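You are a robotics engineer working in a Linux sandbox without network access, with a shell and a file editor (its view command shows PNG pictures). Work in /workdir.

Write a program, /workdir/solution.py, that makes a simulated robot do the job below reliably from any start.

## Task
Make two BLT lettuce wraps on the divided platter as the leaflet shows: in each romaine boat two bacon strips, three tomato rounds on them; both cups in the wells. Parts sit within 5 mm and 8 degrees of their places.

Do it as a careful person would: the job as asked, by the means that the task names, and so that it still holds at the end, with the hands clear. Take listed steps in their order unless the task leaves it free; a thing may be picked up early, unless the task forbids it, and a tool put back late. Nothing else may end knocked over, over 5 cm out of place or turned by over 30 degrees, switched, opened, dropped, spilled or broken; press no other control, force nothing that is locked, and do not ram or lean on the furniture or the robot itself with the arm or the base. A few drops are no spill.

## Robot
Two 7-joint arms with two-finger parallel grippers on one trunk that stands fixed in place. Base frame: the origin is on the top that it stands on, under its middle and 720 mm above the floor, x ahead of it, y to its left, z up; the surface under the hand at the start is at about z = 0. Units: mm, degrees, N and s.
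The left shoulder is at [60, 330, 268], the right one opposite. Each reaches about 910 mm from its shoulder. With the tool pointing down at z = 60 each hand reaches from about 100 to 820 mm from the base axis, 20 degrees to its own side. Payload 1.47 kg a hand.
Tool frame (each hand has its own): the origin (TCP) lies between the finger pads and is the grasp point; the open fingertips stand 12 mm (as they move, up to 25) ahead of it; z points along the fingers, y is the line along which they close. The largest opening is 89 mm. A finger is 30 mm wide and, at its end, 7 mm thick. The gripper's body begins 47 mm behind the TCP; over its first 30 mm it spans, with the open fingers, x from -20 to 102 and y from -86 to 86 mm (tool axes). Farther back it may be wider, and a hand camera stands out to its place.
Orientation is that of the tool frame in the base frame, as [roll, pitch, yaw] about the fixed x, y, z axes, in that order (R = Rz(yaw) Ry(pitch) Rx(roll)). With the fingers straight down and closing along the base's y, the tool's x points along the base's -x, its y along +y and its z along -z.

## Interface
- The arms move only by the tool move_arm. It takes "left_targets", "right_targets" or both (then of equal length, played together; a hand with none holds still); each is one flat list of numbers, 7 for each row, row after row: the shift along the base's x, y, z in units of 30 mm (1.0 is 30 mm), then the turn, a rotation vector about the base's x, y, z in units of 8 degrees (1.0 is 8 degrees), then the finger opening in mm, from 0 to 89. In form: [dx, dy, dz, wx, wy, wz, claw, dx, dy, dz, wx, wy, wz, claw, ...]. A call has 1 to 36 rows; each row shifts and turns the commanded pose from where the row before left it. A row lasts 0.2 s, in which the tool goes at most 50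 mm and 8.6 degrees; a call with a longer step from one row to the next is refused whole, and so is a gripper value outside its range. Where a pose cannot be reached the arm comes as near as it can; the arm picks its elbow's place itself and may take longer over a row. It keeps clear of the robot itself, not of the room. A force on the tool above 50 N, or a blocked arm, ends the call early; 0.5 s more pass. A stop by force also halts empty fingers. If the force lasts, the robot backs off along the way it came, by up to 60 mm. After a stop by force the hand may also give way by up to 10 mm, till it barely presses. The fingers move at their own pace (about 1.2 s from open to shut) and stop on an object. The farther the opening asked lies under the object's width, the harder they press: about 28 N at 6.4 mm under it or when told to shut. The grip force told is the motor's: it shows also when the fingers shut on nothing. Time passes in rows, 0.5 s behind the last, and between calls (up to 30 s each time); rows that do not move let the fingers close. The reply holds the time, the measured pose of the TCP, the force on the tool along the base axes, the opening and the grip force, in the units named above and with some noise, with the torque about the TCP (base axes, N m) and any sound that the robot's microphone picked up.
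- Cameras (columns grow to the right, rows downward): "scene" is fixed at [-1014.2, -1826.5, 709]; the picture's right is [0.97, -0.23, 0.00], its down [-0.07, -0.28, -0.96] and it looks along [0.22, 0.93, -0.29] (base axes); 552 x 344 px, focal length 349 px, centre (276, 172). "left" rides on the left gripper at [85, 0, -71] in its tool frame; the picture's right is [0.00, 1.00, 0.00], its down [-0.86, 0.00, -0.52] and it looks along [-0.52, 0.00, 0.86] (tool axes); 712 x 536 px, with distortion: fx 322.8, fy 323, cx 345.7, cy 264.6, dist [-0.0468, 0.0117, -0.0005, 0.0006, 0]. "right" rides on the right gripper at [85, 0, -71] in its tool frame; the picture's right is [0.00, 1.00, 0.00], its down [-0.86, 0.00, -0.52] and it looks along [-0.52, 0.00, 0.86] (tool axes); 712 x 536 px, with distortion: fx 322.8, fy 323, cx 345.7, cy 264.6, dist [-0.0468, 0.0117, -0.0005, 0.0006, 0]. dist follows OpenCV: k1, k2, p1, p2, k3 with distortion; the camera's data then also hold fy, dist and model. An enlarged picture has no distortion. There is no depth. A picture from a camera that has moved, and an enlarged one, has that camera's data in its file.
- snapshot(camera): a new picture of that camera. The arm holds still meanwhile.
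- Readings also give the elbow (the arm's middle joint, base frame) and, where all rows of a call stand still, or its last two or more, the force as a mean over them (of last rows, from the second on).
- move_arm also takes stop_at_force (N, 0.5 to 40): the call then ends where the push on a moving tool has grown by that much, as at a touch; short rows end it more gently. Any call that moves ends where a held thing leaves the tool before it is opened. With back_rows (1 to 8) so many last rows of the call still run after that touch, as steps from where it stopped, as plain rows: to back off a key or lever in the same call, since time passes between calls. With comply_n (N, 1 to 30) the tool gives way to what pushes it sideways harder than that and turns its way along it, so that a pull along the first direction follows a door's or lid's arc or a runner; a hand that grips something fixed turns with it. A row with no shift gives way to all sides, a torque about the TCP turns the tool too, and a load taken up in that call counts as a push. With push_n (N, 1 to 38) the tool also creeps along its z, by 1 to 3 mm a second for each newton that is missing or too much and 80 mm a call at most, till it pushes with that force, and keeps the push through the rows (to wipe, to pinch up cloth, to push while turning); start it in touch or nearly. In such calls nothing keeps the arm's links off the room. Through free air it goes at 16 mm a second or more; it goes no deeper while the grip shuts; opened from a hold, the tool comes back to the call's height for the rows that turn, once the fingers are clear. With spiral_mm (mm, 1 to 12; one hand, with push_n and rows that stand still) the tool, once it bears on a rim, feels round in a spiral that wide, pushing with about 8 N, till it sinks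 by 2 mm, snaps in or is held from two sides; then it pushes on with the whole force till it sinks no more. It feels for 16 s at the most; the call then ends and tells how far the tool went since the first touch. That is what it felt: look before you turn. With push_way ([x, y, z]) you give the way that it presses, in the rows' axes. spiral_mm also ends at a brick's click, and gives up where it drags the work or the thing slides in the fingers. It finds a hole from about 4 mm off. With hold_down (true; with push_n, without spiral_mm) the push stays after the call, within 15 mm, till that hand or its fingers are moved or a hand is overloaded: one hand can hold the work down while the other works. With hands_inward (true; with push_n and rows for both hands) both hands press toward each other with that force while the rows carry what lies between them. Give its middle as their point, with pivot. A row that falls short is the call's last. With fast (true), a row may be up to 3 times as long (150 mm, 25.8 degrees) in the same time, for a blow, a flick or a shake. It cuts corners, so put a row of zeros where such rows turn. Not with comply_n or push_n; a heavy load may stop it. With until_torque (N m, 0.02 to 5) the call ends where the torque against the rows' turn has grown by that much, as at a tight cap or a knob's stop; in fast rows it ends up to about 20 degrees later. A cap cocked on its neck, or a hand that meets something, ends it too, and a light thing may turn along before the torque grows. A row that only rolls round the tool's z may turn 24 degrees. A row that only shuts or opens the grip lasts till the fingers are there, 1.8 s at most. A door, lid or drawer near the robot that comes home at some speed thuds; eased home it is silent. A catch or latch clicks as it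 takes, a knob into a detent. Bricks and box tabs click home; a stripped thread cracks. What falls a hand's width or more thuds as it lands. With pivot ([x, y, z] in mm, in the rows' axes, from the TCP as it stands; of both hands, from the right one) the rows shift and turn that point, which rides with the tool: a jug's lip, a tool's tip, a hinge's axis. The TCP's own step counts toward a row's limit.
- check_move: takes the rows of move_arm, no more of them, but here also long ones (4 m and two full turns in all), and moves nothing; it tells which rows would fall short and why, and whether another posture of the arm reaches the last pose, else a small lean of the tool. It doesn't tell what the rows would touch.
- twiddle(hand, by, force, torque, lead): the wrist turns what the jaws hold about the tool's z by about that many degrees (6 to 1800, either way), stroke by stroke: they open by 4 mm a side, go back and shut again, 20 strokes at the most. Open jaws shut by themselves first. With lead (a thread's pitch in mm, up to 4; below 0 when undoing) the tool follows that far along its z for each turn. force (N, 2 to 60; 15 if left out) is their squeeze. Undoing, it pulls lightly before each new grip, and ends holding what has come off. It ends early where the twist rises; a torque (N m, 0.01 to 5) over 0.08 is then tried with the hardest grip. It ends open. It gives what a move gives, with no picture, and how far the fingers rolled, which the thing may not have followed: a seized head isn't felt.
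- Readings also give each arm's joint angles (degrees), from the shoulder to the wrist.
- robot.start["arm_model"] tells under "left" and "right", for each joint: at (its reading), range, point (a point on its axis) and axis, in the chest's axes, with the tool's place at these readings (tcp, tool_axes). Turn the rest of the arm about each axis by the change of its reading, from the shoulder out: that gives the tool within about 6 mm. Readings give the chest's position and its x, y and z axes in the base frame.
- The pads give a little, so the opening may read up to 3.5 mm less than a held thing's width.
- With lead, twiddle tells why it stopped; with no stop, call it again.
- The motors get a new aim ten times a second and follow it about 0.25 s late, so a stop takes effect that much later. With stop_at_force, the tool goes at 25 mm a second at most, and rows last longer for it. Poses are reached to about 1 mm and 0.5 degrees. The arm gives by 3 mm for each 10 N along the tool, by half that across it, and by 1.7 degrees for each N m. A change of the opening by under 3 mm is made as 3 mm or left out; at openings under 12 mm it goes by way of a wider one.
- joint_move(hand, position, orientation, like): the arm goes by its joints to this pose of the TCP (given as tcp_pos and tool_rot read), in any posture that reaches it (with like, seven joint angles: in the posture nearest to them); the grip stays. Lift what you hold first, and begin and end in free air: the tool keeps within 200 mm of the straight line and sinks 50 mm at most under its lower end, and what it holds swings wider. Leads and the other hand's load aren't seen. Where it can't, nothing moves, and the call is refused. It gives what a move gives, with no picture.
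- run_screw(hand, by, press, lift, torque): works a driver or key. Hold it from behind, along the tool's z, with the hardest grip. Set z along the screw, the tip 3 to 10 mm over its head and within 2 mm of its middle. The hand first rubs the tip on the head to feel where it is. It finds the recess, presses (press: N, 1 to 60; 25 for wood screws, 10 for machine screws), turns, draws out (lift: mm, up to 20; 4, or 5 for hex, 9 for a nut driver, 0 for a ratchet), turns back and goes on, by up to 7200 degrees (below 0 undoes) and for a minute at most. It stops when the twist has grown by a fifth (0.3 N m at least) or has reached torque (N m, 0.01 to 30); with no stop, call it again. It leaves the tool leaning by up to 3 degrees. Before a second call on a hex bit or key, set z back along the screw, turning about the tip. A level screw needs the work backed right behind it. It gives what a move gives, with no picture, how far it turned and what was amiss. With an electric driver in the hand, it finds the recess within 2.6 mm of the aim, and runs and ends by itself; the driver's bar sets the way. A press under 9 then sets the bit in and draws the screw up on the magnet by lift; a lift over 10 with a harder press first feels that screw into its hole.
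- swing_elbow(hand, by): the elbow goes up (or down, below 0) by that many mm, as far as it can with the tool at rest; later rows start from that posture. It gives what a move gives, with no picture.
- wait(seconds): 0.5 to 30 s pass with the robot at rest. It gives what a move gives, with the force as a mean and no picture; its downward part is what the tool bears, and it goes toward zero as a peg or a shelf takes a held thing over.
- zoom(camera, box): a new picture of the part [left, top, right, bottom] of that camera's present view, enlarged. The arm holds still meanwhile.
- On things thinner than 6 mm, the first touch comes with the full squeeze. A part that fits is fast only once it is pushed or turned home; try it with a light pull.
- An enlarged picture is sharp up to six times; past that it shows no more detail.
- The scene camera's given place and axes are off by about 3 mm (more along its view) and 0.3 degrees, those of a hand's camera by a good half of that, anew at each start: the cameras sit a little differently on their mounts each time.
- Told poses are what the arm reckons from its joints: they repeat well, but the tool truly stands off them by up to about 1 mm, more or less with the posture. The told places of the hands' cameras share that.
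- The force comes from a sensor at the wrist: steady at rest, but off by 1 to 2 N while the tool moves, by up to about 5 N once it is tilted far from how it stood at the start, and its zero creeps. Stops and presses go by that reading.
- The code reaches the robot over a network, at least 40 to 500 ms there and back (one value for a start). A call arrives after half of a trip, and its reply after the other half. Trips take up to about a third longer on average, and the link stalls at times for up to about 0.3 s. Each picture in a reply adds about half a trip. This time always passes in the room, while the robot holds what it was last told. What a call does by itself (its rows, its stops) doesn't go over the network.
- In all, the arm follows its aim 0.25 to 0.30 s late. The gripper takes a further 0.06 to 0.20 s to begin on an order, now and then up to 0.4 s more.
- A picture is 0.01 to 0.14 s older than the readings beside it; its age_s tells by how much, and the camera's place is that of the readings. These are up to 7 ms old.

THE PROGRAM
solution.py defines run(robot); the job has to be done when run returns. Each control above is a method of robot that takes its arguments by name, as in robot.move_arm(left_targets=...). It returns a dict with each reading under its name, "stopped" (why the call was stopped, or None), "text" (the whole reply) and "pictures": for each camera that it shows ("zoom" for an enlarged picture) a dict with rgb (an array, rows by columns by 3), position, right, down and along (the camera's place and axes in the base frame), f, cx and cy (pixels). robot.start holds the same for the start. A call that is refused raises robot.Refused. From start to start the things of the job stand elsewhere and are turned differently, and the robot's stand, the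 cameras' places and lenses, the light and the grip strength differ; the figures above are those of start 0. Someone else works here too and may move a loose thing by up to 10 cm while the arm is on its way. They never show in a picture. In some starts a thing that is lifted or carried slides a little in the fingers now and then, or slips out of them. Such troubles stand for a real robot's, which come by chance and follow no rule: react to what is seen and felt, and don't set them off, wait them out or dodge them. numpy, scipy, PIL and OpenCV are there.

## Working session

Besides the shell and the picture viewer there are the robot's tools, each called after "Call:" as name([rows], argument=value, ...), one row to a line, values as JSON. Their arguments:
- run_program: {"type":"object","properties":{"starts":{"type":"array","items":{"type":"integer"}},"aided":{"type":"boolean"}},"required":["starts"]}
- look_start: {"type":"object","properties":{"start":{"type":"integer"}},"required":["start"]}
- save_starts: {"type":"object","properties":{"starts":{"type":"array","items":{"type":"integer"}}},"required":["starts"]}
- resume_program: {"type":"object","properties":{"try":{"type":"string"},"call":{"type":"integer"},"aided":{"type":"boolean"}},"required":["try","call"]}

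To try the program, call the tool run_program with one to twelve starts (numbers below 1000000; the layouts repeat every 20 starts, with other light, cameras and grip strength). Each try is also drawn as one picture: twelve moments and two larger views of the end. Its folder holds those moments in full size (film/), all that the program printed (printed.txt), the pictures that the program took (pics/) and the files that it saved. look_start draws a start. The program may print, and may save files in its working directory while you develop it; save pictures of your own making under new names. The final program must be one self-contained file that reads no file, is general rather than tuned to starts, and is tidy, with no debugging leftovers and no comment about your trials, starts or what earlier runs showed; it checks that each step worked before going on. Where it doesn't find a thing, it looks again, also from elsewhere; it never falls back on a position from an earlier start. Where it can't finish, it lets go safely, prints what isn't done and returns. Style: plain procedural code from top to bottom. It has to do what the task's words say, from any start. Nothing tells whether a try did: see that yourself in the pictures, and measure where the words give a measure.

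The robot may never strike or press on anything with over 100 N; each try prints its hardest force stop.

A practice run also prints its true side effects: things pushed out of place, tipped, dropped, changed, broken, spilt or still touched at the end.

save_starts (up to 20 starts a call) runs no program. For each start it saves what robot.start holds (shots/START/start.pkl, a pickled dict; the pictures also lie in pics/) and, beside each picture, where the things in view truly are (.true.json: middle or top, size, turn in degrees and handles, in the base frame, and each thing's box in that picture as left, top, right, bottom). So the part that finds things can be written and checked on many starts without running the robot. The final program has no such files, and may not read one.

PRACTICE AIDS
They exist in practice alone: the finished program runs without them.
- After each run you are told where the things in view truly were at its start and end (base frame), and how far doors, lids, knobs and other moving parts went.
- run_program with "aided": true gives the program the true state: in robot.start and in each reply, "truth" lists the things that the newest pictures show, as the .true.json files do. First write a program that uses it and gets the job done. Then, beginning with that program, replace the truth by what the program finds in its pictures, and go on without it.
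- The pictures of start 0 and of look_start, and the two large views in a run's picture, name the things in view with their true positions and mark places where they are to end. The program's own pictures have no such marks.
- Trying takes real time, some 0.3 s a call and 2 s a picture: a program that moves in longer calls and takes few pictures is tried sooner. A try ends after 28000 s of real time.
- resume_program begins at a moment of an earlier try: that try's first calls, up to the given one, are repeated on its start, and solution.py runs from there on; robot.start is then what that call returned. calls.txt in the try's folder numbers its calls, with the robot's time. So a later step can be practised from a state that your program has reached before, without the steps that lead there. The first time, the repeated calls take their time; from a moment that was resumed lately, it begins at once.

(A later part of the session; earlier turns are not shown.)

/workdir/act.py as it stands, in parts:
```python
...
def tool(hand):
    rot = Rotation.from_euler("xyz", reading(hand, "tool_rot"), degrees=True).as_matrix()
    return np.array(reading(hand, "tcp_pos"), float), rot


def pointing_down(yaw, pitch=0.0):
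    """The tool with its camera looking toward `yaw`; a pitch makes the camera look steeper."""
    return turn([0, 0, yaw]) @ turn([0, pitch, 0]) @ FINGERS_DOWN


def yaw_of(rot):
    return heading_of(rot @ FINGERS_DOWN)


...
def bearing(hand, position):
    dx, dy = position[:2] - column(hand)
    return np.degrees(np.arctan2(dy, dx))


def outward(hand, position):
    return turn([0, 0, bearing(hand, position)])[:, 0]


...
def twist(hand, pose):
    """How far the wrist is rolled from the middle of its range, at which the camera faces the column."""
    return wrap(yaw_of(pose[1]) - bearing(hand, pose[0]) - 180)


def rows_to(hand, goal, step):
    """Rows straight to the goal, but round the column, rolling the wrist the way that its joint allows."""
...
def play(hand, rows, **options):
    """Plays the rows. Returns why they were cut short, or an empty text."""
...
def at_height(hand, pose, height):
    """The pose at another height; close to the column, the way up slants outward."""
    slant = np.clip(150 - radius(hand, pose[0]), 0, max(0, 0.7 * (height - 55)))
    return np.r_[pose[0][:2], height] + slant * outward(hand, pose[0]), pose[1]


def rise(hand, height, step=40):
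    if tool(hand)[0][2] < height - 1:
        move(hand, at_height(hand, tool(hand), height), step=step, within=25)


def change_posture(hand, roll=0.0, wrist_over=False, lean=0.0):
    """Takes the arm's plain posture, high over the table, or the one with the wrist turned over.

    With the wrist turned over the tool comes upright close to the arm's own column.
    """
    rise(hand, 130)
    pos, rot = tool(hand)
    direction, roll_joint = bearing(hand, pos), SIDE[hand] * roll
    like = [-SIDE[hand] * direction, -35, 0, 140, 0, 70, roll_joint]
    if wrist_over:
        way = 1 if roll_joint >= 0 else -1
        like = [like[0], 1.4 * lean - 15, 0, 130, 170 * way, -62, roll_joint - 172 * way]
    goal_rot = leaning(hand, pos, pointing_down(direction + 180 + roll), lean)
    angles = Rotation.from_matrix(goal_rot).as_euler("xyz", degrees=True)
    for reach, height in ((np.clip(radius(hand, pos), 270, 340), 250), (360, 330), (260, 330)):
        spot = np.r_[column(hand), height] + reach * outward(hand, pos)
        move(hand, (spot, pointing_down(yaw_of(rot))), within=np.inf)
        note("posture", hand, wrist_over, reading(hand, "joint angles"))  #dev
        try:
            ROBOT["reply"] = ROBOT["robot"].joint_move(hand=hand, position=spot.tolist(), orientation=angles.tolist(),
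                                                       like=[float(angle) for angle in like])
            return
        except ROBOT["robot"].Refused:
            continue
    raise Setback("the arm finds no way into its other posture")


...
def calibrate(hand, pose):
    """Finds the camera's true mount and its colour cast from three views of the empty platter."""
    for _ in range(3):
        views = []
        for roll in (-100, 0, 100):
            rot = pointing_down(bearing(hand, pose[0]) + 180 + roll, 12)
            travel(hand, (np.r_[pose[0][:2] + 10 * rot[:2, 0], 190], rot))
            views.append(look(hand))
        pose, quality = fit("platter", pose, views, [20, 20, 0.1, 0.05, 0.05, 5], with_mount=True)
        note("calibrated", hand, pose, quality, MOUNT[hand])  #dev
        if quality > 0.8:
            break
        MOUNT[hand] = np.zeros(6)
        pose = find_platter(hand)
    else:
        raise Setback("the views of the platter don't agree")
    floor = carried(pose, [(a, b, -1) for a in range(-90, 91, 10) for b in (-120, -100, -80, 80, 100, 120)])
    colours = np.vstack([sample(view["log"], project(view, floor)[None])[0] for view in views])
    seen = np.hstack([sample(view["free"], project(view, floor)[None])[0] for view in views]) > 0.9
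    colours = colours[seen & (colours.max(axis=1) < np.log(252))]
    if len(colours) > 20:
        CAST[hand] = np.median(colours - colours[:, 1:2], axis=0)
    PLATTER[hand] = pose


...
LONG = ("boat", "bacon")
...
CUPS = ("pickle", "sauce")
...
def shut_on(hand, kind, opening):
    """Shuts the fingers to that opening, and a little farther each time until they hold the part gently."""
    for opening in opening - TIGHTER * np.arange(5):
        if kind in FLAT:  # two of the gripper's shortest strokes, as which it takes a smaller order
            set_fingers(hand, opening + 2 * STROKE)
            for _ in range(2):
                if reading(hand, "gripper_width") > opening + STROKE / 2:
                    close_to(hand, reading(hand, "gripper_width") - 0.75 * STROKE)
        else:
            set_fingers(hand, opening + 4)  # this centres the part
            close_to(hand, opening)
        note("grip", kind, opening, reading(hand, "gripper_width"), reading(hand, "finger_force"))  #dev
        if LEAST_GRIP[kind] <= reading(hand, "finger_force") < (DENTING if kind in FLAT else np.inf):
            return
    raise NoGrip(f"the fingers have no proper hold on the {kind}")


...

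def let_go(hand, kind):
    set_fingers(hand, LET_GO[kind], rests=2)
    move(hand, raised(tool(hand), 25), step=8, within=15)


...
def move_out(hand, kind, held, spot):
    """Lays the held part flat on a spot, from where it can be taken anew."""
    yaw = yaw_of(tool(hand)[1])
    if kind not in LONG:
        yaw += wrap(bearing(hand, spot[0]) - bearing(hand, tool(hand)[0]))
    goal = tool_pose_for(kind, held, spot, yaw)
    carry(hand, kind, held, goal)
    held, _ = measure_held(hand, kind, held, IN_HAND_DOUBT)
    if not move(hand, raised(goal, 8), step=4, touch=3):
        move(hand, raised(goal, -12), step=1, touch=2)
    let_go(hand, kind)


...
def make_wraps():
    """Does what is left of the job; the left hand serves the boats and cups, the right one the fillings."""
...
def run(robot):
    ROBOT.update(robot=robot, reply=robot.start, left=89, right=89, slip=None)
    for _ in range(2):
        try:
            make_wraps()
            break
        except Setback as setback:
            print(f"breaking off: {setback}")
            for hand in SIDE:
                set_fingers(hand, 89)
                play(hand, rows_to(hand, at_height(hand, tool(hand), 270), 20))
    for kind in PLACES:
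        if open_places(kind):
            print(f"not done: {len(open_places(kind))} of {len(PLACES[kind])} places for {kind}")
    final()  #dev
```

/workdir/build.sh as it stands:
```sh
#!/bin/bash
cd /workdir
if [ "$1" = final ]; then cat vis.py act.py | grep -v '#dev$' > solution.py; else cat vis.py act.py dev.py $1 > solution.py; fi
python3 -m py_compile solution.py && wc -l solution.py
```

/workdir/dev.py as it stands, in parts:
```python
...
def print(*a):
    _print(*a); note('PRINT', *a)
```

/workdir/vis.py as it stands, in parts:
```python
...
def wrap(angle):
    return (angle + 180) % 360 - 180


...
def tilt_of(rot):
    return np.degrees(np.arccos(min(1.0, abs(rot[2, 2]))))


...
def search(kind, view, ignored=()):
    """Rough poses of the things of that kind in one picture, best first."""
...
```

```bash
cd /workdir && python3 - <<'EOF'
s=open('act.py').read()
def rep(a,b,n=1):
    global s
    assert s.count(a)==n,(a,s.count(a))
    s=s.replace(a,b)
rep('''def change_posture(hand, roll=0.0''','''def lift_clear(hand, height):
    """Lifts the empty hand from wherever it is; from the end of the arm's reach, outward and upright."""
    if tool(hand)[0][2] < height - 1:
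        play(hand, rows_to(hand, at_height(hand, tool(hand), height), 15))
    pos, rot = tool(hand)
    if pos[2] < height - 15:
        goal = np.r_[pos[:2], height] + 70 * outward(hand, pos), pointing_down(yaw_of(rot))
        play(hand, rows_to(hand, goal, 15))


def change_posture(hand, roll=0.0''')
rep('''        let_go(hand, kind)
    rise(hand, 110, step=15)
''','''        let_go(hand, kind)
    lift_clear(hand, 110)
''')
rep('''                play(hand, rows_to(hand, at_height(hand, tool(hand), 270), 20))
''','''                lift_clear(hand, 200)
''')
rep('''    for _ in range(2):
        try:
            make_wraps()''','''    for _ in range(3):
        try:
            make_wraps()''')
rep('''    if kind not in LONG:
        yaw += wrap(bearing(hand, spot[0]) - bearing(hand, tool(hand)[0]))
''','''    if kind in CUPS and tilt_of(tool(hand)[1] @ held[1]) > 30:  # to right it the hand leans, and not toward the column
        yaw = bearing(hand, spot[0]) + 180 + np.copysign(90, twist(hand, tool(hand)))
    elif kind not in LONG:
        yaw += wrap(bearing(hand, spot[0]) - bearing(hand, tool(hand)[0]))
''')
open('act.py','w').write(s)
EOF
grep -h -E "held (pickle|sauce)" runs/0[2-4]*/log.txt | grep -v " 0\.[0-4][0-9] " | awk '{print $7,$8,$9,$10}' | python3 -c "
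import sys,re,numpy as np
T=[]
for l in sys.stdin:
    m=re.search(r'\[(\S+) (\S+)\]',l)
    if m: T.append(np.hypot(float(m.group(1)),float(m.group(2))))
print(len(T),np.sort(T)[-25:].round())"
```

```text
562 [33. 33. 33. 33. 34. 34. 34. 34. 34. 34. 34. 34. 34. 34. 35. 35. 35. 35.
 35. 35. 35. 36. 36. 36. 57.]
```

```bash
cd /workdir && python3 - <<'EOF'
import glob,re,numpy as np
for f in sorted(glob.glob('runs/0[2-4]*/log.txt')):
    T=[(m.group(1),m.group(2),round(np.hypot(float(m.group(3)),float(m.group(4))))) for m in re.finditer(r'#(\d+) held (pickle|sauce) \[.*?\] \[(\S+) (\S+)\] (0\.[5-9]|1\.)',open(f).read()) if np.hypot(float(m.group(3)),float(m.group(4)))>16]
    if T: print(f[5:17],T[:6])
EOF
```

```text
024_start61/ [('20', 'pickle', 35), ('21', 'pickle', 36)]
024_start78/ [('32', 'sauce', 18), ('33', 'sauce', 18)]
025_start105 [('116', 'pickle', 36), ('117', 'pickle', 36)]
025_start114 [('113', 'pickle', 34), ('114', 'pickle', 34)]
026_start121 [('137', 'pickle', 33), ('138', 'pickle', 33)]
026_start130 [('109', 'pickle', 27), ('110', 'pickle', 25)]
026_start134 [('114', 'pickle', 34), ('115', 'pickle', 34), ('143', 'sauce', 24), ('144', 'sauce', 24)]
026_start138 [('144', 'sauce', 18), ('145', 'sauce', 18)]
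027_start203 [('116', 'pickle', 19)]
027_start205 [('109', 'pickle', 34), ('110', 'pickle', 34)]
027_start210 [('116', 'pickle', 27), ('117', 'pickle', 27)]
027_start216 [('134', 'pickle', 20), ('135', 'pickle', 20), ('136', 'pickle', 20)]
030_start201 [('132', 'pickle', 35), ('133', 'pickle', 35)]
030_start214 [('118', 'pickle', 33), ('119', 'pickle', 33), ('131', 'sauce', 30), ('132', 'sauce', 31)]
046_start221 [('121', 'pickle', 35), ('122', 'pickle', 35)]
046_start238 [('139', 'sauce', 18), ('140', 'sauce', 19)]
047_start253 [('176', 'pickle', 20), ('177', 'pickle', 20)]
048_start247 [('165', 'sauce', 23), ('166', 'sauce', 22), ('167', 'sauce', 22)]
048_start249 [('133', 'pickle', 20), ('134', 'pickle', 19), ('135', 'pickle', 30)]
048_start254 [('131', 'pickle', 34), ('132', 'pickle', 34), ('166', 'pickle', 32), ('167', 'pickle', 27)]
048_start255 [('234', 'pickle', 17), ('235', 'pickle', 18), ('236', 'pickle', 17)]
049_start243 [('212', 'sauce', 57)]
049_start254 [('121', 'pickle', 34), ('122', 'pickle', 35), ('147', 'sauce', 30), ('148', 'sauce', 30)]
049_start255 [('164', 'sauce', 19), ('165', 'sauce', 19), ('166', 'sauce', 19)]
049_start256 [('144', 'sauce', 19), ('145', 'sauce', 19), ('146', 'sauce', 18)]
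049_start260 [('148', 'pickle', 20), ('149', 'pickle', 20), ('150', 'pickle', 20)]
049_start261 [('137', 'pickle', 17), ('138', 'pickle', 17), ('150', 'pickle', 21), ('151', 'pickle', 23)]
049_start262 [('134', 'sauce', 31), ('135', 'sauce', 33), ('136', 'sauce', 33)]
049_start263 [('142', 'sauce', 35), ('143', 'sauce', 34)]
```

```bash
cd /workdir && ./build.sh final && python3 - <<'EOF'
import ast,re
src=open('solution.py').read(); t=ast.parse(src)
names=[n.name for n in t.body if isinstance(n,(ast.FunctionDef,ast.ClassDef))]+[x.id for n in t.body if isinstance(n,ast.Assign) for x in n.targets]
for n in names:
    if len(re.findall(r'\b'+n+r'\b',src))<2: print('unused',n)
for f in [n for n in ast.walk(t) if isinstance(n,ast.FunctionDef)]:
    st={x.id for x in ast.walk(f) if isinstance(x,ast.Name) and isinstance(x.ctx,ast.Store)}|{a.arg for a in f.args.args}
    ld={x.id for x in ast.walk(f) if isinstance(x,ast.Name) and isinstance(x.ctx,ast.Load)}
    if st-ld-{'_'}: print(f.name,'unused vars',st-ld-{'_'})
print([ (i+1,len(l)) for i,l in enumerate(src.split('\n')) if len(l)>120])
print(re.findall(r'note\(|keep\(|truth|final\(|open\(',src))
print([l.strip() for l in src.split('\n') if '#' in l and not l.startswith('# ---')])
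EOF
```

```text
1234 solution.py
[]
[]
['# Points along the edge that the cameras see best: for the cups that is the inside of the rim,', '# and for a "topping", a tomato round that lies on bacon, it is the bright top face.', '# How ragged that edge is (mm), and how far outside it the colour seems to end (pixels).', '# For the search: colour map, usual height of the middle, headings to try, the bands', '# inside and outside the outline that are compared, and the least contrast between them.', 'MOUNT = {"left": np.zeros(6), "right": np.zeros(6)}  # true mount less the told one', 'CAST = {"left": np.zeros(3), "right": np.zeros(3)}   # colour cast, as log ratios', 'CELL = 2.0                                           # mm per cell of a plan view', 'else:  # wood', 'if kind == "sauce":  # it shows through the cup\'s mouth: of the two rings, the inner point counts', "CLOSE_IN = 200  # nearer to the column than this, the plain posture can't hold the tool upright", "ROBOT = {}      # the robot, its last reply, each hand's ordered opening, and where a slip was felt", "# The leaflet's places in its order, as (ahead, left, up) from the platter's middle. Of one", '# kind the place farthest from the hand comes first, so that nothing is carried over it later.', 'PLATTER = {}  # its pose as each hand measures it', "PLACED = {}   # for each filled place, as a pair of kind and position: the part's pose on the platter", "# The openings to come down with, to grip and to let go; the food takes only about a millimetre's squeeze.", '# The least force that a grip must show, and the step by which it gets tighter until it does.', 'STROKE = 3   # the least change of the opening that the gripper makes', 'DENTING = 7  # the force from which soft food keeps a dent', 'IN_HAND_DOUBT = [1.0, 0.5, 3,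 1.5, 6, 1.5]  # a held part may slide or sag between the pads', "if kind in CUPS:  # a cup may stand aslant on a board's edge", 'if kind in CUPS and tilt_of(pose[1]) > 25:  # the camera must see into its mouth', 'if kind in CUPS:  # the pads are wide enough to take a cup a little off its middle', "if kind in FLAT:  # the leaning fingertips' low corner must come beside the part", 'for higher in (0, 8, 16):  # a part that leans on something is nearer than it first seemed', "if kind in FLAT:  # two of the gripper's shortest strokes, as which it takes a smaller order", 'set_fingers(hand, opening + 4)  # this centres the part', 'if kind in CUPS and tilt_of(tool(hand)[1] @ held[1]) > 30:  # to right it the hand leans, and not toward the column', "# Food is let go just above its bed, so that the fingers stay off the boat's sloping walls.", "# The last stretch comes in from the side, so that it doesn't pass over the part's neighbours.", 'shift = 1.1 * PLATTER[hand][1] @ (aim[0] - pose[0]) * [1, 1, 0]  # the part lags a little', 'shift = way_to_room(hand, kind, pose, view) * (1.8 if kind == "boat" else 1.1)  # the part lags', "# The fingertips' low corner goes on its middle; on its outer half if it hangs over an edge or is out of reach.", 'if kind == "boat":  # it comes to rest a little short of where it is held']
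```

```bash
cd /workdir && cp act.py act_v7.py && cp vis.py vis_v7.py && ./build.sh && grep -c INJ solution.py
```

```text
1285 solution.py
0
```

Call:
run_program(starts=[264,265,266,267,268,269,270,271,272,273,274,275], aided=false)

```text
start 264: the program ran to its end; ended at 845 s after 608 calls; force stops 0; side effects: none; picture: runs/050_start264/film.png
truly, at the start (base frame, mm): romaine boat middle [356.0, 377.0, 21.0], turned -87.0 degrees; crisp bacon strip middle [376.0, -287.0, 18.0], turned 1.0 degrees; crisp bacon strip middle [438.0, -286.0, 18.0], turned 1.0 degrees; roma tomato round middle [272.0, -251.0, 12.0], turned 30.0 degrees; roma tomato round middle [324.0, -361.0, 12.0], turned 151.0 degrees; roma tomato round middle [212.0, -424.0, 10.0], turned -89.0 degrees; romaine boat middle [418.0, 266.0, 21.0], turned 88.0 degrees; crisp bacon strip middle [378.0, -427.0, 18.0], turned 1.0 degrees; crisp bacon strip middle [440.0, -426.0, 18.0], turned 1.0 degrees; roma tomato round middle [318.0, -466.0, 12.0], turned -89.0 degrees; roma tomato round middle [210.0, -265.0, 10.0], turned -90.0 degrees; roma tomato round middle [203.0, -353.0, 9.0], turned 26.0 degrees; special sauce cup middle [225.0, 309.0, 25.0], turned -87.0 degrees; pickle cup middle [245.0, 207.0, 25.0], turned -74.0 degrees; divided platter middle [335.0, -50.0, 7.0], turned -90.0 degrees; lettuce wrap leaflet middle [599.0, -48.0, 133.0], turned -86.0 degrees
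truly, at the end (base frame, mm): romaine boat middle [337.0, 45.0, 19.0], turned -91.0 degrees; crisp bacon strip middle [338.0, 31.0, 11.0], turned -89.0 degrees; crisp bacon strip middle [338.0, -161.0, 11.0], turned 90.0 degrees; roma tomato round middle [296.0, 47.0, 17.0], turned 101.0 degrees; roma tomato round middle [380.0, 45.0, 17.0], turned 150.0 degrees; roma tomato round middle [380.0, -146.0, 17.0], turned -80.0 degrees; romaine boat middle [334.0, -146.0, 19.0], turned -90.0 degrees; crisp bacon strip middle [339.0, 60.0, 11.0], turned 90.0 degrees; crisp bacon strip middle [339.0, -132.0, 11.0], turned 90.0 degrees; roma tomato round middle [338.0, 45.0, 17.0], turned -160.0 degrees; roma tomato round middle [295.0, -145.0, 17.0], turned -98.0 degrees; roma tomato round middle [339.0, -146.0, 17.0], turned 24.0 degrees; special sauce cup middle [283.0, -51.0, 23.0], turned -106.0 degrees; pickle cup middle [386.0, -51.0, 23.0], turned -84.0 degrees; divided platter middle [335.0, -50.0, 7.0], turned -90.0 degrees; lettuce wrap leaflet middle [599.0, -48.0, 133.0], turned -86.0 degrees
boat: the boat has slipped

start 265: the program ran to its end; ended at 893 s after 632 calls; force stops 0; side effects: none; picture: runs/050_start265/film.png
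truly, at the start (base frame, mm): romaine boat middle [411.0, 424.0, 20.0], turned 178.0 degrees; crisp bacon strip middle [377.0, -295.0, 18.0], turned 0.0 degrees; crisp bacon strip middle [439.0, -295.0, 18.0], turned 0.0 degrees; roma tomato round middle [317.0, -257.0, 12.0], turned -90.0 degrees; roma tomato round middle [317.0, -329.0, 12.0], turned -90.0 degrees; roma tomato round middle [318.0, -471.0, 12.0], turned -163.0 degrees; romaine boat middle [382.0, 237.0, 21.0], turned -90.0 degrees; crisp bacon strip middle [377.0, -435.0, 18.0], turned 0.0 degrees; crisp bacon strip middle [439.0, -435.0, 18.0], turned 0.0 degrees; roma tomato round middle [251.0, -435.0, 12.0], turned 76.0 degrees; roma tomato round middle [227.0, -238.0, 12.0], turned -107.0 degrees; roma tomato round middle [256.0, -305.0, 12.0], turned -148.0 degrees; special sauce cup middle [248.0, 298.0, 25.0], turned -90.0 degrees; pickle cup middle [208.0, 178.0, 23.0], turned -156.0 degrees; green prep board middle [350.0, 265.0, 4.0], turned -90.0 degrees; divided platter middle [335.0, -50.0, 7.0], turned -90.0 degrees
truly, at the end (base frame, mm): romaine boat middle [334.0, 46.0, 19.0], turned -90.0 degrees; crisp bacon strip middle [337.0, 62.0, 11.0], turned -90.0 degrees; crisp bacon strip middle [339.0, -130.0, 11.0], turned 90.0 degrees; roma tomato round middle [379.0, 47.0, 17.0], turned -20.0 degrees; roma tomato round middle [380.0, -145.0, 17.0], turned -110.0 degrees; roma tomato round middle [337.0, 46.0, 17.0], turned 137.0 degrees; romaine boat middle [335.0, -146.0, 19.0], turned -90.0 degrees; crisp bacon strip middle [337.0, 30.0, 11.0], turned 90.0 degrees; crisp bacon strip middle [337.0, -161.0, 11.0], turned -90.0 degrees; roma tomato round middle [295.0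, 46.0, 17.0], turned 76.0 degrees; roma tomato round middle [296.0, -146.0, 17.0], turned -120.0 degrees; roma tomato round middle [337.0, -146.0, 17.0], turned -140.0 degrees; special sauce cup middle [283.0, -50.0, 23.0], turned -117.0 degrees; pickle cup middle [386.0, -50.0, 23.0], turned -155.0 degrees; divided platter middle [335.0, -50.0, 7.0], turned -90.0 degrees; lettuce wrap leaflet middle [604.0, -86.0, 133.0], turned -91.0 degrees
boat: the boat isn't where it was seen
boat: a finger met the boat or its neighbour
boat: a finger met the boat or its neighbour
boat: a finger met the boat or its neighbour

start 266: the program ran to its end; ended at 860 s after 520 calls; force stops 0; side effects: none; picture: runs/050_start266/film.png
truly, at the start (base frame, mm): romaine boat middle [459.0, 278.0, 21.0], turned -74.0 degrees; crisp bacon strip middle [369.0, -396.0, 18.0], turned -1.0 degrees; crisp bacon strip middle [431.0, -397.0, 18.0], turned -1.0 degrees; roma tomato round middle [310.0, -357.0, 12.0], turned -91.0 degrees; roma tomato round middle [309.0, -429.0, 12.0], turned -91.0 degrees; roma tomato round middle [308.0, -501.0, 12.0], turned -91.0 degrees; romaine boat middle [367.0, 128.0, 21.0], turned -90.0 degrees; crisp bacon strip middle [367.0, -536.0, 18.0], turned -1.0 degrees; crisp bacon strip middle [429.0, -537.0, 18.0], turned -1.0 degrees; roma tomato round middle [260.0, -569.0, 12.0], turned -56.0 degrees; roma tomato round middle [241.0, -392.0, 12.0], turned -91.0 degrees; roma tomato round middle [240.0, -463.0, 12.0], turned -91.0 degrees; special sauce cup middle [234.0, 190.0, 25.0], turned -90.0 degrees; pickle cup middle [213.0, 61.0, 25.0], turned 58.0 degrees; green prep board middle [335.0, 156.0, 4.0],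 turned -90.0 degrees; lettuce wrap leaflet middle [604.0, -198.0, 133.0], turned -88.0 degrees
truly, at the end (base frame, mm): romaine boat middle [336.0, -56.0, 19.0], turned -91.0 degrees; crisp bacon strip middle [338.0, -42.0, 11.0], turned -89.0 degrees; crisp bacon strip middle [338.0, -70.0, 11.0], turned -90.0 degrees; roma tomato round middle [297.0, -53.0, 17.0], turned -21.0 degrees; roma tomato round middle [338.0, -54.0, 17.0], turned -91.0 degrees; roma tomato round middle [381.0, -55.0, 17.0], turned -102.0 degrees; romaine boat middle [334.0, -247.0, 19.0], turned -90.0 degrees; crisp bacon strip middle [338.0, -232.0, 11.0], turned -90.0 degrees; crisp bacon strip middle [337.0, -261.0, 11.0], turned -90.0 degrees; roma tomato round middle [337.0, -245.0, 17.0], turned -105.0 degrees; roma tomato round middle [296.0, -246.0, 17.0], turned -102.0 degrees; roma tomato round middle [381.0, -246.0, 17.0], turned -140.0 degrees; special sauce cup middle [282.0, -149.0, 23.0], turned -80.0 degrees; pickle cup middle [387.0, -149.0, 23.0], turned 10.0 degrees; divided platter middle [335.0, -150.0, 7.0], turned -90.0 degrees; bacon rack board middle [336.0, -465.0, 8.0], turned -91.0 degrees
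tomato: the tomato isn't where it was seen

start 267: the program ran to its end; ended at 811 s after 581 calls; force stops 0; side effects: none; picture: runs/050_start267/film.png
truly, at the start (base frame, mm): romaine boat middle [382.0, 459.0, 21.0], turned -90.0 degrees; crisp bacon strip middle [377.0, -195.0, 18.0], turned 0.0 degrees; crisp bacon strip middle [439.0, -195.0, 18.0], turned 0.0 degrees; roma tomato round middle [237.0, -372.0, 12.0], turned 99.0 degrees; roma tomato round middle [319.0, -247.0, 12.0], turned -90.0 degrees; roma tomato round middle [317.0, -301.0, 12.0], turned -90.0 degrees; romaine boat middle [382.0, 337.0, 21.0], turned -90.0 degrees; crisp bacon strip middle [377.0, -335.0, 18.0], turned 0.0 degrees; crisp bacon strip middle [439.0, -335.0, 18.0], turned 0.0 degrees; roma tomato round middle [317.0, -373.0, 12.0], turned -90.0 degrees; roma tomato round middle [226.0, -174.0, 12.0], turned 162.0 degrees; roma tomato round middle [248.0, -307.0, 12.0], turned -139.0 degrees; pickle cup middle [248.0, 273.0, 25.0], turned -90.0 degrees; green prep board middle [350.0, 365.0, 4.0], turned -90.0 degrees; lettuce wrap leaflet middle [599.0, -16.0, 133.0], turned -89.0 degrees; divided platter middle [335.0, 50.0, 7.0], turned -90.0 degrees
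truly, at the end (base frame, mm): romaine boat middle [336.0, 144.0, 19.0], turned -91.0 degrees; crisp bacon strip middle [337.0, 159.0, 11.0], turned -90.0 degrees; crisp bacon strip middle [337.0, -32.0, 11.0], turned -91.0 degrees; roma tomato round middle [294.0, -46.0, 17.0], turned 112.0 degrees; roma tomato round middle [379.0, -47.0, 17.0], turned -90.0 degrees; roma tomato round middle [379.0, 145.0, 17.0], turned -141.0 degrees; romaine boat middle [335.0, -47.0, 19.0], turned -91.0 degrees; crisp bacon strip middle [340.0, 129.0, 11.0], turned -91.0 degrees; crisp bacon strip middle [337.0, -62.0, 11.0], turned -90.0 degrees; roma tomato round middle [337.0, 145.0, 17.0], turned -160.0 degrees; roma tomato round middle [295.0, 146.0, 17.0], turned -147.0 degrees; roma tomato round middle [337.0, -47.0, 17.0], turned -125.0 degrees; special sauce cup middle [282.0, 50.0, 23.0], turned -108.0 degrees; pickle cup middle [386.0, 50.0, 23.0], turned -126.0 degrees; divided platter middle [335.0, 50.0, 7.0], turned -90.0 degrees; lettuce wrap leaflet middle [599.0, -16.0, 133.0], turned -89.0 degrees

start 268: the program ran to its end; ended at 776 s after 580 calls; force stops 0; side effects: none; picture: runs/050_start268/film.png
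truly, at the start (base frame, mm): romaine boat middle [426.0, 424.0, 18.0], turned 91.0 degrees; crisp bacon strip middle [357.0, -312.0, 18.0], turned -10.0 degrees; crisp bacon strip middle [418.0, -323.0, 18.0], turned -10.0 degrees; roma tomato round middle [305.0, -264.0, 12.0], turned -100.0 degrees; roma tomato round middle [292.0, -335.0, 12.0], turned -100.0 degrees; roma tomato round middle [206.0, -459.0, 12.0], turned 169.0 degrees; romaine boat middle [382.0, 237.0, 21.0], turned -90.0 degrees; crisp bacon strip middle [333.0, -450.0, 18.0], turned -10.0 degrees; crisp bacon strip middle [394.0, -460.0, 18.0], turned -10.0 degrees; roma tomato round middle [267.0, -477.0, 12.0], turned -100.0 degrees; roma tomato round middle [229.0, -273.0, 12.0], turned 73.0 degrees; roma tomato round middle [253.0, -396.0, 12.0], turned 116.0 degrees; special sauce cup middle [248.0, 298.0, 25.0], turned -90.0 degrees; pickle cup middle [251.0, 144.0, 25.0], turned -106.0 degrees; green prep board middle [350.0, 265.0, 4.0], turned -90.0 degrees; lettuce wrap leaflet middle [591.0, -164.0, 133.0], turned -91.0 degrees
truly, at the end (base frame, mm): romaine boat middle [337.0, 46.0, 19.0], turned -90.0 degrees; crisp bacon strip middle [339.0, 31.0, 11.0], turned -91.0 degrees; crisp bacon strip middle [339.0, 61.0, 11.0], turned -90.0 degrees; roma tomato round middle [339.0, 46.0, 17.0], turned -149.0 degrees; roma tomato round middle [381.0, 46.0, 17.0], turned -101.0 degrees; roma tomato round middle [338.0, -146.0, 17.0], turned 177.0 degrees; romaine boat middle [336.0, -146.0, 19.0], turned -90.0 degrees; crisp bacon strip middle [337.0, -161.0, 11.0], turned -90.0 degrees; crisp bacon strip middle [338.0, -131.0, 11.0], turned -90.0 degrees; roma tomato round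 middle [380.0, -145.0, 17.0], turned -169.0 degrees; roma tomato round middle [296.0, -146.0, 17.0], turned 69.0 degrees; roma tomato round middle [296.0, 46.0, 17.0], turned 116.0 degrees; special sauce cup middle [284.0, -50.0, 23.0], turned -107.0 degrees; pickle cup middle [387.0, -49.0, 23.0], turned -176.0 degrees; divided platter middle [335.0, -50.0, 7.0], turned -90.0 degrees; lettuce wrap leaflet middle [591.0, -164.0, 133.0], turned -91.0 degrees
boat: the boat doesn't sit in its place

start 269: the program ran to its end; ended at 829 s after 607 calls; force stops 0; side effects: none; picture: runs/050_start269/film.png
truly, at the start (base frame, mm): romaine boat middle [436.0, 425.0, 20.0], turned -151.0 degrees; crisp bacon strip middle [377.0, -295.0, 18.0], turned 0.0 degrees; crisp bacon strip middle [439.0, -295.0, 18.0], turned 0.0 degrees; roma tomato round middle [317.0, -257.0, 12.0], turned -90.0 degrees; roma tomato round middle [317.0, -329.0, 12.0], turned -90.0 degrees; roma tomato round middle [220.0, -277.0, 12.0], turned -39.0 degrees; romaine boat middle [371.0, 248.0, 21.0], turned -91.0 degrees; crisp bacon strip middle [377.0, -435.0, 18.0], turned 0.0 degrees; crisp bacon strip middle [439.0, -435.0, 18.0], turned 0.0 degrees; roma tomato round middle [317.0, -473.0, 12.0], turned -90.0 degrees; roma tomato round middle [224.0, -361.0, 12.0], turned 78.0 degrees; roma tomato round middle [228.0, -436.0, 12.0], turned 58.0 degrees; special sauce cup middle [226.0, 262.0, 25.0], turned 92.0 degrees; pickle cup middle [235.0, 188.0, 25.0], turned -91.0 degrees; lettuce wrap leaflet middle [604.0, -86.0, 133.0], turned -90.0 degrees; divided platter middle [335.0, -50.0, 7.0], turned -90.0 degrees
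truly, at the end (base frame, mm): romaine boat middle [336.0, 45.0, 19.0], turned -91.0 degrees; crisp bacon strip middle [338.0, 61.0, 11.0], turned -91.0 degrees; crisp bacon strip middle [338.0, -131.0, 11.0], turned -90.0 degrees; roma tomato round middle [380.0, 46.0, 17.0], turned -20.0 degrees; roma tomato round middle [380.0, -146.0, 17.0], turned -90.0 degrees; roma tomato round middle [338.0, -145.0, 17.0], turned -37.0 degrees; romaine boat middle [335.0, -145.0, 19.0], turned -90.0 degrees; crisp bacon strip middle [337.0, 31.0, 11.0], turned 90.0 degrees; crisp bacon strip middle [337.0, -160.0, 11.0], turned -90.0 degrees; roma tomato round middle [338.0, 45.0, 17.0], turned -149.0 degrees; roma tomato round middle [296.0, -145.0, 17.0], turned 63.0 degrees; roma tomato round middle [295.0, 46.0, 17.0], turned 71.0 degrees; special sauce cup middle [284.0, -50.0, 23.0], turned 77.0 degrees; pickle cup middle [386.0, -51.0, 23.0], turned -102.0 degrees; divided platter middle [335.0, -50.0, 7.0], turned -90.0 degrees; lettuce wrap leaflet middle [604.0, -86.0, 133.0], turned -90.0 degrees
boat: the boat has slipped

start 270: the program ran to its end; ended at 1009 s after 718 calls; force stops 0; side effects: none; picture: runs/050_start270/film.png
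truly, at the start (base frame, mm): romaine boat middle [398.0, 406.0, 20.0], turned 80.0 degrees; crisp bacon strip middle [370.0, -331.0, 18.0], turned -6.0 degrees; crisp bacon strip middle [431.0, -337.0, 18.0], turned -6.0 degrees; roma tomato round middle [314.0, -286.0, 12.0], turned -96.0 degrees; roma tomato round middle [307.0, -358.0, 12.0], turned -96.0 degrees; roma tomato round middle [299.0, -430.0, 12.0], turned -96.0 degrees; romaine boat middle [380.0, 230.0, 21.0], turned -89.0 degrees; crisp bacon strip middle [355.0, -470.0, 18.0], turned -6.0 degrees; crisp bacon strip middle [416.0, -477.0, 18.0], turned -6.0 degrees; roma tomato round middle [219.0, -477.0, 12.0], turned -167.0 degrees; roma tomato round middle [244.0, -298.0, 12.0], turned -117.0 degrees; roma tomato round middle [244.0, -406.0, 12.0], turned -82.0 degrees; special sauce cup middle [245.0, 289.0, 25.0], turned -89.0 degrees; pickle cup middle [202.0, 168.0, 22.0], turned -143.0 degrees; green prep board middle [347.0, 258.0, 4.0], turned -89.0 degrees; divided platter middle [335.0, -50.0, 7.0], turned -90.0 degrees
truly, at the end (base frame, mm): romaine boat middle [337.0, 46.0, 19.0], turned -90.0 degrees; crisp bacon strip middle [338.0, 62.0, 11.0], turned -90.0 degrees; crisp bacon strip middle [338.0, 31.0, 11.0], turned -90.0 degrees; roma tomato round middle [294.0, -146.0, 17.0], turned -146.0 degrees; roma tomato round middle [380.0, 46.0, 17.0], turned -97.0 degrees; roma tomato round middle [337.0, 46.0, 17.0], turned -105.0 degrees; romaine boat middle [335.0, -146.0, 19.0], turned -90.0 degrees; crisp bacon strip middle [338.0, -130.0, 11.0], turned -90.0 degrees; crisp bacon strip middle [336.0, -160.0, 11.0], turned -90.0 degrees; roma tomato round middle [296.0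, 47.0, 17.0], turned 113.0 degrees; roma tomato round middle [338.0, -146.0, 17.0], turned -131.0 degrees; roma tomato round middle [379.0, -145.0, 17.0], turned -95.0 degrees; special sauce cup middle [283.0, -50.0, 23.0], turned -117.0 degrees; pickle cup middle [386.0, -50.0, 23.0], turned -132.0 degrees; divided platter middle [335.0, -50.0, 7.0], turned -90.0 degrees; lettuce wrap leaflet middle [609.0, -57.0, 133.0], turned -92.0 degrees
boat: the boat has slipped
boat: the fingers have no proper hold on the boat
boat: the fingers have no proper hold on the boat
boat: the boat has slipped

start 271: the program ran to its end; ended at 749 s after 546 calls; force stops 0; side effects: none; picture: runs/050_start271/film.png
truly, at the start (base frame, mm): romaine boat middle [320.0, 414.0, 20.0], turned -96.0 degrees; crisp bacon strip middle [377.0, -295.0, 18.0], turned 0.0 degrees; crisp bacon strip middle [439.0, -295.0, 18.0], turned 0.0 degrees; roma tomato round middle [307.0, -239.0, 12.0], turned 76.0 degrees; roma tomato round middle [288.0, -302.0, 12.0], turned -95.0 degrees; roma tomato round middle [288.0, -405.0, 12.0], turned -92.0 degrees; romaine boat middle [352.0, 235.0, 21.0], turned -88.0 degrees; crisp bacon strip middle [377.0, -435.0, 18.0], turned 0.0 degrees; crisp bacon strip middle [439.0, -435.0, 18.0], turned 0.0 degrees; roma tomato round middle [317.0, -473.0, 12.0], turned -90.0 degrees; roma tomato round middle [214.0, -299.0, 11.0], turned -16.0 degrees; roma tomato round middle [206.0, -411.0, 9.0], turned -1.0 degrees; special sauce cup middle [216.0, 291.0, 25.0], turned -88.0 degrees; pickle cup middle [221.0, 166.0, 25.0], turned -88.0 degrees; divided platter middle [335.0, -50.0, 7.0], turned -90.0 degrees; green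 prep board middle [319.0, 262.0, 4.0], turned -88.0 degrees
truly, at the end (base frame, mm): romaine boat middle [336.0, 45.0, 19.0], turned -92.0 degrees; crisp bacon strip middle [338.0, 60.0, 11.0], turned -90.0 degrees; crisp bacon strip middle [339.0, -131.0, 11.0], turned 90.0 degrees; roma tomato round middle [380.0, -146.0, 17.0], turned 146.0 degrees; roma tomato round middle [338.0, 45.0, 17.0], turned -95.0 degrees; roma tomato round middle [379.0, 45.0, 17.0], turned -111.0 degrees; romaine boat middle [335.0, -147.0, 19.0], turned -90.0 degrees; crisp bacon strip middle [338.0, 31.0, 11.0], turned 88.0 degrees; crisp bacon strip middle [338.0, -161.0, 11.0], turned -90.0 degrees; roma tomato round middle [295.0, 47.0, 17.0], turned -149.0 degrees; roma tomato round middle [296.0, -147.0, 17.0], turned -9.0 degrees; roma tomato round middle [338.0, -147.0, 17.0], turned -11.0 degrees; special sauce cup middle [282.0, -50.0, 23.0], turned -115.0 degrees; pickle cup middle [386.0, -50.0, 23.0], turned -137.0 degrees; divided platter middle [335.0, -50.0, 7.0], turned -90.0 degrees; lettuce wrap leaflet middle [606.0, 42.0, 133.0], turned -87.0 degrees

start 272: the program ran to its end; ended at 869 s after 560 calls; force stops 0; side effects: none; picture: runs/050_start272/film.png
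truly, at the start (base frame, mm): romaine boat middle [397.0, 374.0, 21.0], turned 92.0 degrees; crisp bacon strip middle [385.0, -331.0, 18.0], turned -9.0 degrees; crisp bacon strip middle [446.0, -341.0, 18.0], turned -9.0 degrees; roma tomato round middle [328.0, -265.0, 12.0], turned 3.0 degrees; roma tomato round middle [320.0, -355.0, 12.0], turned -99.0 degrees; roma tomato round middle [304.0, -478.0, 12.0], turned 146.0 degrees; romaine boat middle [441.0, 264.0, 21.0], turned -89.0 degrees; crisp bacon strip middle [362.0, -469.0, 18.0], turned -9.0 degrees; crisp bacon strip middle [423.0, -479.0, 18.0], turned -9.0 degrees; roma tomato round middle [227.0, -443.0, 12.0], turned -143.0 degrees; roma tomato round middle [259.0, -308.0, 12.0], turned -99.0 degrees; roma tomato round middle [247.0, -379.0, 12.0], turned -99.0 degrees; special sauce cup middle [248.0, 298.0, 25.0], turned -90.0 degrees; pickle cup middle [248.0, 173.0, 25.0], turned -90.0 degrees; divided platter middle [335.0, -50.0, 7.0], turned -90.0 degrees; lettuce wrap leaflet middle [615.0, -56.0, 133.0], turned -89.0 degrees
truly, at the end (base frame, mm): romaine boat middle [336.0, 45.0, 19.0], turned -90.0 degrees; crisp bacon strip middle [339.0, 61.0, 11.0], turned -90.0 degrees; crisp bacon strip middle [339.0, 30.0, 11.0], turned 90.0 degrees; roma tomato round middle [296.0, -146.0, 17.0], turned 4.0 degrees; roma tomato round middle [381.0, 46.0, 17.0], turned -39.0 degrees; roma tomato round middle [337.0, 46.0, 17.0], turned 126.0 degrees; romaine boat middle [337.0, -147.0, 19.0], turned -91.0 degrees; crisp bacon strip middle [340.0, -131.0, 11.0], turned -90.0 degrees; crisp bacon strip middle [338.0, -162.0, 11.0], turned -90.0 degrees; roma tomato round middle [296.0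, 46.0, 17.0], turned -133.0 degrees; roma tomato round middle [382.0, -146.0, 17.0], turned -110.0 degrees; roma tomato round middle [338.0, -146.0, 17.0], turned -113.0 degrees; special sauce cup middle [283.0, -51.0, 23.0], turned -107.0 degrees; pickle cup middle [387.0, -50.0, 23.0], turned -140.0 degrees; divided platter middle [335.0, -50.0, 7.0], turned -90.0 degrees; lettuce wrap leaflet middle [615.0, -56.0, 133.0], turned -89.0 degrees
tomato: the tomato isn't where it was seen

start 273: the program ran to its end; ended at 802 s after 604 calls; force stops 0; side effects: none; picture: runs/050_start273/film.png
truly, at the start (base frame, mm): romaine boat middle [301.0, 417.0, 20.0], turned 104.0 degrees; crisp bacon strip middle [365.0, -300.0, 18.0], turned 0.0 degrees; crisp bacon strip middle [427.0, -299.0, 18.0], turned 0.0 degrees; roma tomato round middle [305.0, -262.0, 12.0], turned -90.0 degrees; roma tomato round middle [305.0, -334.0, 12.0], turned -90.0 degrees; roma tomato round middle [242.0, -478.0, 12.0], turned 31.0 degrees; romaine boat middle [386.0, 240.0, 21.0], turned -91.0 degrees; crisp bacon strip middle [366.0, -440.0, 18.0], turned 0.0 degrees; crisp bacon strip middle [428.0, -439.0, 18.0], turned 0.0 degrees; roma tomato round middle [306.0, -478.0, 12.0], turned -90.0 degrees; roma tomato round middle [304.0, -412.0, 12.0], turned 166.0 degrees; roma tomato round middle [207.0, -315.0, 12.0], turned -46.0 degrees; special sauce cup middle [253.0, 302.0, 25.0], turned -91.0 degrees; pickle cup middle [236.0, 202.0, 25.0], turned 127.0 degrees; green prep board middle [354.0, 268.0, 4.0], turned -91.0 degrees; divided platter middle [335.0, -50.0, 7.0], turned -90.0 degrees
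truly, at the end (base frame, mm): romaine boat middle [333.0, 46.0, 19.0], turned -90.0 degrees; crisp bacon strip middle [337.0, 61.0, 11.0], turned -90.0 degrees; crisp bacon strip middle [336.0, 31.0, 11.0], turned -90.0 degrees; roma tomato round middle [295.0, 46.0, 17.0], turned -20.0 degrees; roma tomato round middle [336.0, 45.0, 17.0], turned -90.0 degrees; roma tomato round middle [338.0, -147.0, 17.0], turned -30.0 degrees; romaine boat middle [335.0, -146.0, 19.0], turned -91.0 degrees; crisp bacon strip middle [337.0, -131.0, 11.0], turned 90.0 degrees; crisp bacon strip middle [337.0, -161.0, 11.0], turned -90.0 degrees; roma tomato round middle [381.0, -147.0, 17.0], turned -169.0 degrees; roma tomato round middle [380.0, 48.0, 17.0], turned 167.0 degrees; roma tomato round middle [296.0, -146.0, 17.0], turned -46.0 degrees; special sauce cup middle [284.0, -50.0, 23.0], turned -109.0 degrees; pickle cup middle [386.0, -50.0, 23.0], turned 96.0 degrees; divided platter middle [335.0, -50.0, 7.0], turned -90.0 degrees; lettuce wrap leaflet middle [600.0, -139.0, 133.0], turned -91.0 degrees
boat: the boat isn't where it was seen
boat: the boat has slipped
tomato: the fingers have no proper hold on the tomato

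start 274: the program ran to its end; ended at 890 s after 620 calls; force stops 0; side effects: none; picture: runs/050_start274/film.png
truly, at the start (base frame, mm): romaine boat middle [382.0, 409.0, 21.0], turned -90.0 degrees; crisp bacon strip middle [378.0, -270.0, 18.0], turned 1.0 degrees; crisp bacon strip middle [440.0, -268.0, 18.0], turned 1.0 degrees; roma tomato round middle [237.0, -295.0, 12.0], turned 76.0 degrees; roma tomato round middle [319.0, -305.0, 12.0], turned -89.0 degrees; roma tomato round middle [322.0, -229.0, 12.0], turned 59.0 degrees; romaine boat middle [382.0, 287.0, 21.0], turned -90.0 degrees; crisp bacon strip middle [382.0, -410.0, 18.0], turned 1.0 degrees; crisp bacon strip middle [444.0, -408.0, 18.0], turned 1.0 degrees; roma tomato round middle [313.0, -391.0, 12.0], turned -137.0 degrees; roma tomato round middle [215.0, -414.0, 10.0], turned -149.0 degrees; roma tomato round middle [209.0, -219.0, 10.0], turned -92.0 degrees; special sauce cup middle [207.0, 306.0, 23.0], turned -103.0 degrees; pickle cup middle [208.0, 209.0, 23.0], turned -148.0 degrees; green prep board middle [350.0, 315.0, 4.0], turned -90.0 degrees; divided platter middle [335.0, 0.0, 7.0], turned -90.0 degrees
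truly, at the end (base frame, mm): romaine boat middle [336.0, 96.0, 19.0], turned -90.0 degrees; crisp bacon strip middle [341.0, 110.0, 11.0], turned 89.0 degrees; crisp bacon strip middle [340.0, 80.0, 11.0], turned 90.0 degrees; roma tomato round middle [381.0, -96.0, 17.0], turned 83.0 degrees; roma tomato round middle [381.0, 96.0, 17.0], turned -89.0 degrees; roma tomato round middle [295.0, -96.0, 17.0], turned 120.0 degrees; romaine boat middle [336.0, -96.0, 19.0], turned -90.0 degrees; crisp bacon strip middle [338.0, -81.0, 11.0], turned 90.0 degrees; crisp bacon strip middle [338.0, -112.0, 11.0], turned 90.0 degrees; roma tomato round middle [339.0, 96.0, 17.0], turned -137.0 degrees; roma tomato round middle [337.0, -95.0, 17.0], turned -143.0 degrees; roma tomato round middle [296.0, 97.0, 17.0], turned -121.0 degrees; special sauce cup middle [284.0, 0.0, 23.0], turned -109.0 degrees; pickle cup middle [386.0, 0.0, 23.0], turned -175.0 degrees; divided platter middle [335.0, 0.0, 7.0], turned -90.0 degrees; lettuce wrap leaflet middle [608.0, 40.0, 133.0], turned -89.0 degrees
boat: the boat isn't where it was seen

start 275: the program ran to its end; ended at 848 s after 623 calls; force stops 0; side effects: none; picture: runs/050_start275/film.png
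truly, at the start (base frame, mm): romaine boat middle [382.0, 459.0, 21.0], turned -90.0 degrees; crisp bacon strip middle [373.0, -195.0, 18.0], turned -2.0 degrees; crisp bacon strip middle [435.0, -197.0, 18.0], turned -2.0 degrees; roma tomato round middle [238.0, -361.0, 12.0], turned 150.0 degrees; roma tomato round middle [230.0, -133.0, 12.0], turned -4.0 degrees; roma tomato round middle [309.0, -299.0, 12.0], turned -92.0 degrees; romaine boat middle [382.0, 337.0, 21.0], turned -90.0 degrees; crisp bacon strip middle [368.0, -335.0, 18.0], turned -2.0 degrees; crisp bacon strip middle [430.0, -337.0, 18.0], turned -2.0 degrees; roma tomato round middle [307.0, -371.0, 12.0], turned -92.0 degrees; roma tomato round middle [246.0, -188.0, 12.0], turned -92.0 degrees; roma tomato round middle [203.0, -281.0, 10.0], turned 136.0 degrees; lettuce wrap leaflet middle [605.0, 50.0, 133.0], turned -90.0 degrees; divided platter middle [335.0, 50.0, 7.0], turned -90.0 degrees; bacon rack board middle [339.0, -264.0, 8.0], turned -92.0 degrees; green prep board middle [350.0, 365.0, 4.0], turned -90.0 degrees
truly, at the end (base frame, mm): romaine boat middle [337.0, 147.0, 19.0], turned -91.0 degrees; crisp bacon strip middle [338.0, 162.0, 11.0], turned -90.0 degrees; crisp bacon strip middle [338.0, 131.0, 11.0], turned -91.0 degrees; roma tomato round middle [296.0, -46.0, 17.0], turned 148.0 degrees; roma tomato round middle [297.0, 147.0, 17.0], turned -24.0 degrees; roma tomato round middle [381.0, 146.0, 17.0], turned -92.0 degrees; romaine boat middle [335.0, -46.0, 19.0], turned -91.0 degrees; crisp bacon strip middle [339.0, -31.0, 11.0], turned -91.0 degrees; crisp bacon strip middle [337.0, -62.0, 11.0], turned -90.0 degrees; roma tomato round middle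 [380.0, -46.0, 17.0], turned -163.0 degrees; roma tomato round middle [338.0, 147.0, 17.0], turned -53.0 degrees; roma tomato round middle [338.0, -45.0, 17.0], turned 143.0 degrees; special sauce cup middle [283.0, 51.0, 23.0], turned -111.0 degrees; pickle cup middle [386.0, 50.0, 23.0], turned -72.0 degrees; divided platter middle [335.0, 50.0, 7.0], turned -90.0 degrees; lettuce wrap leaflet middle [605.0, 50.0, 133.0], turned -90.0 degrees
tomato: the tomato has slipped
tomato: the tomato has slipped
tomato: the tomato isn't where it was seen
```

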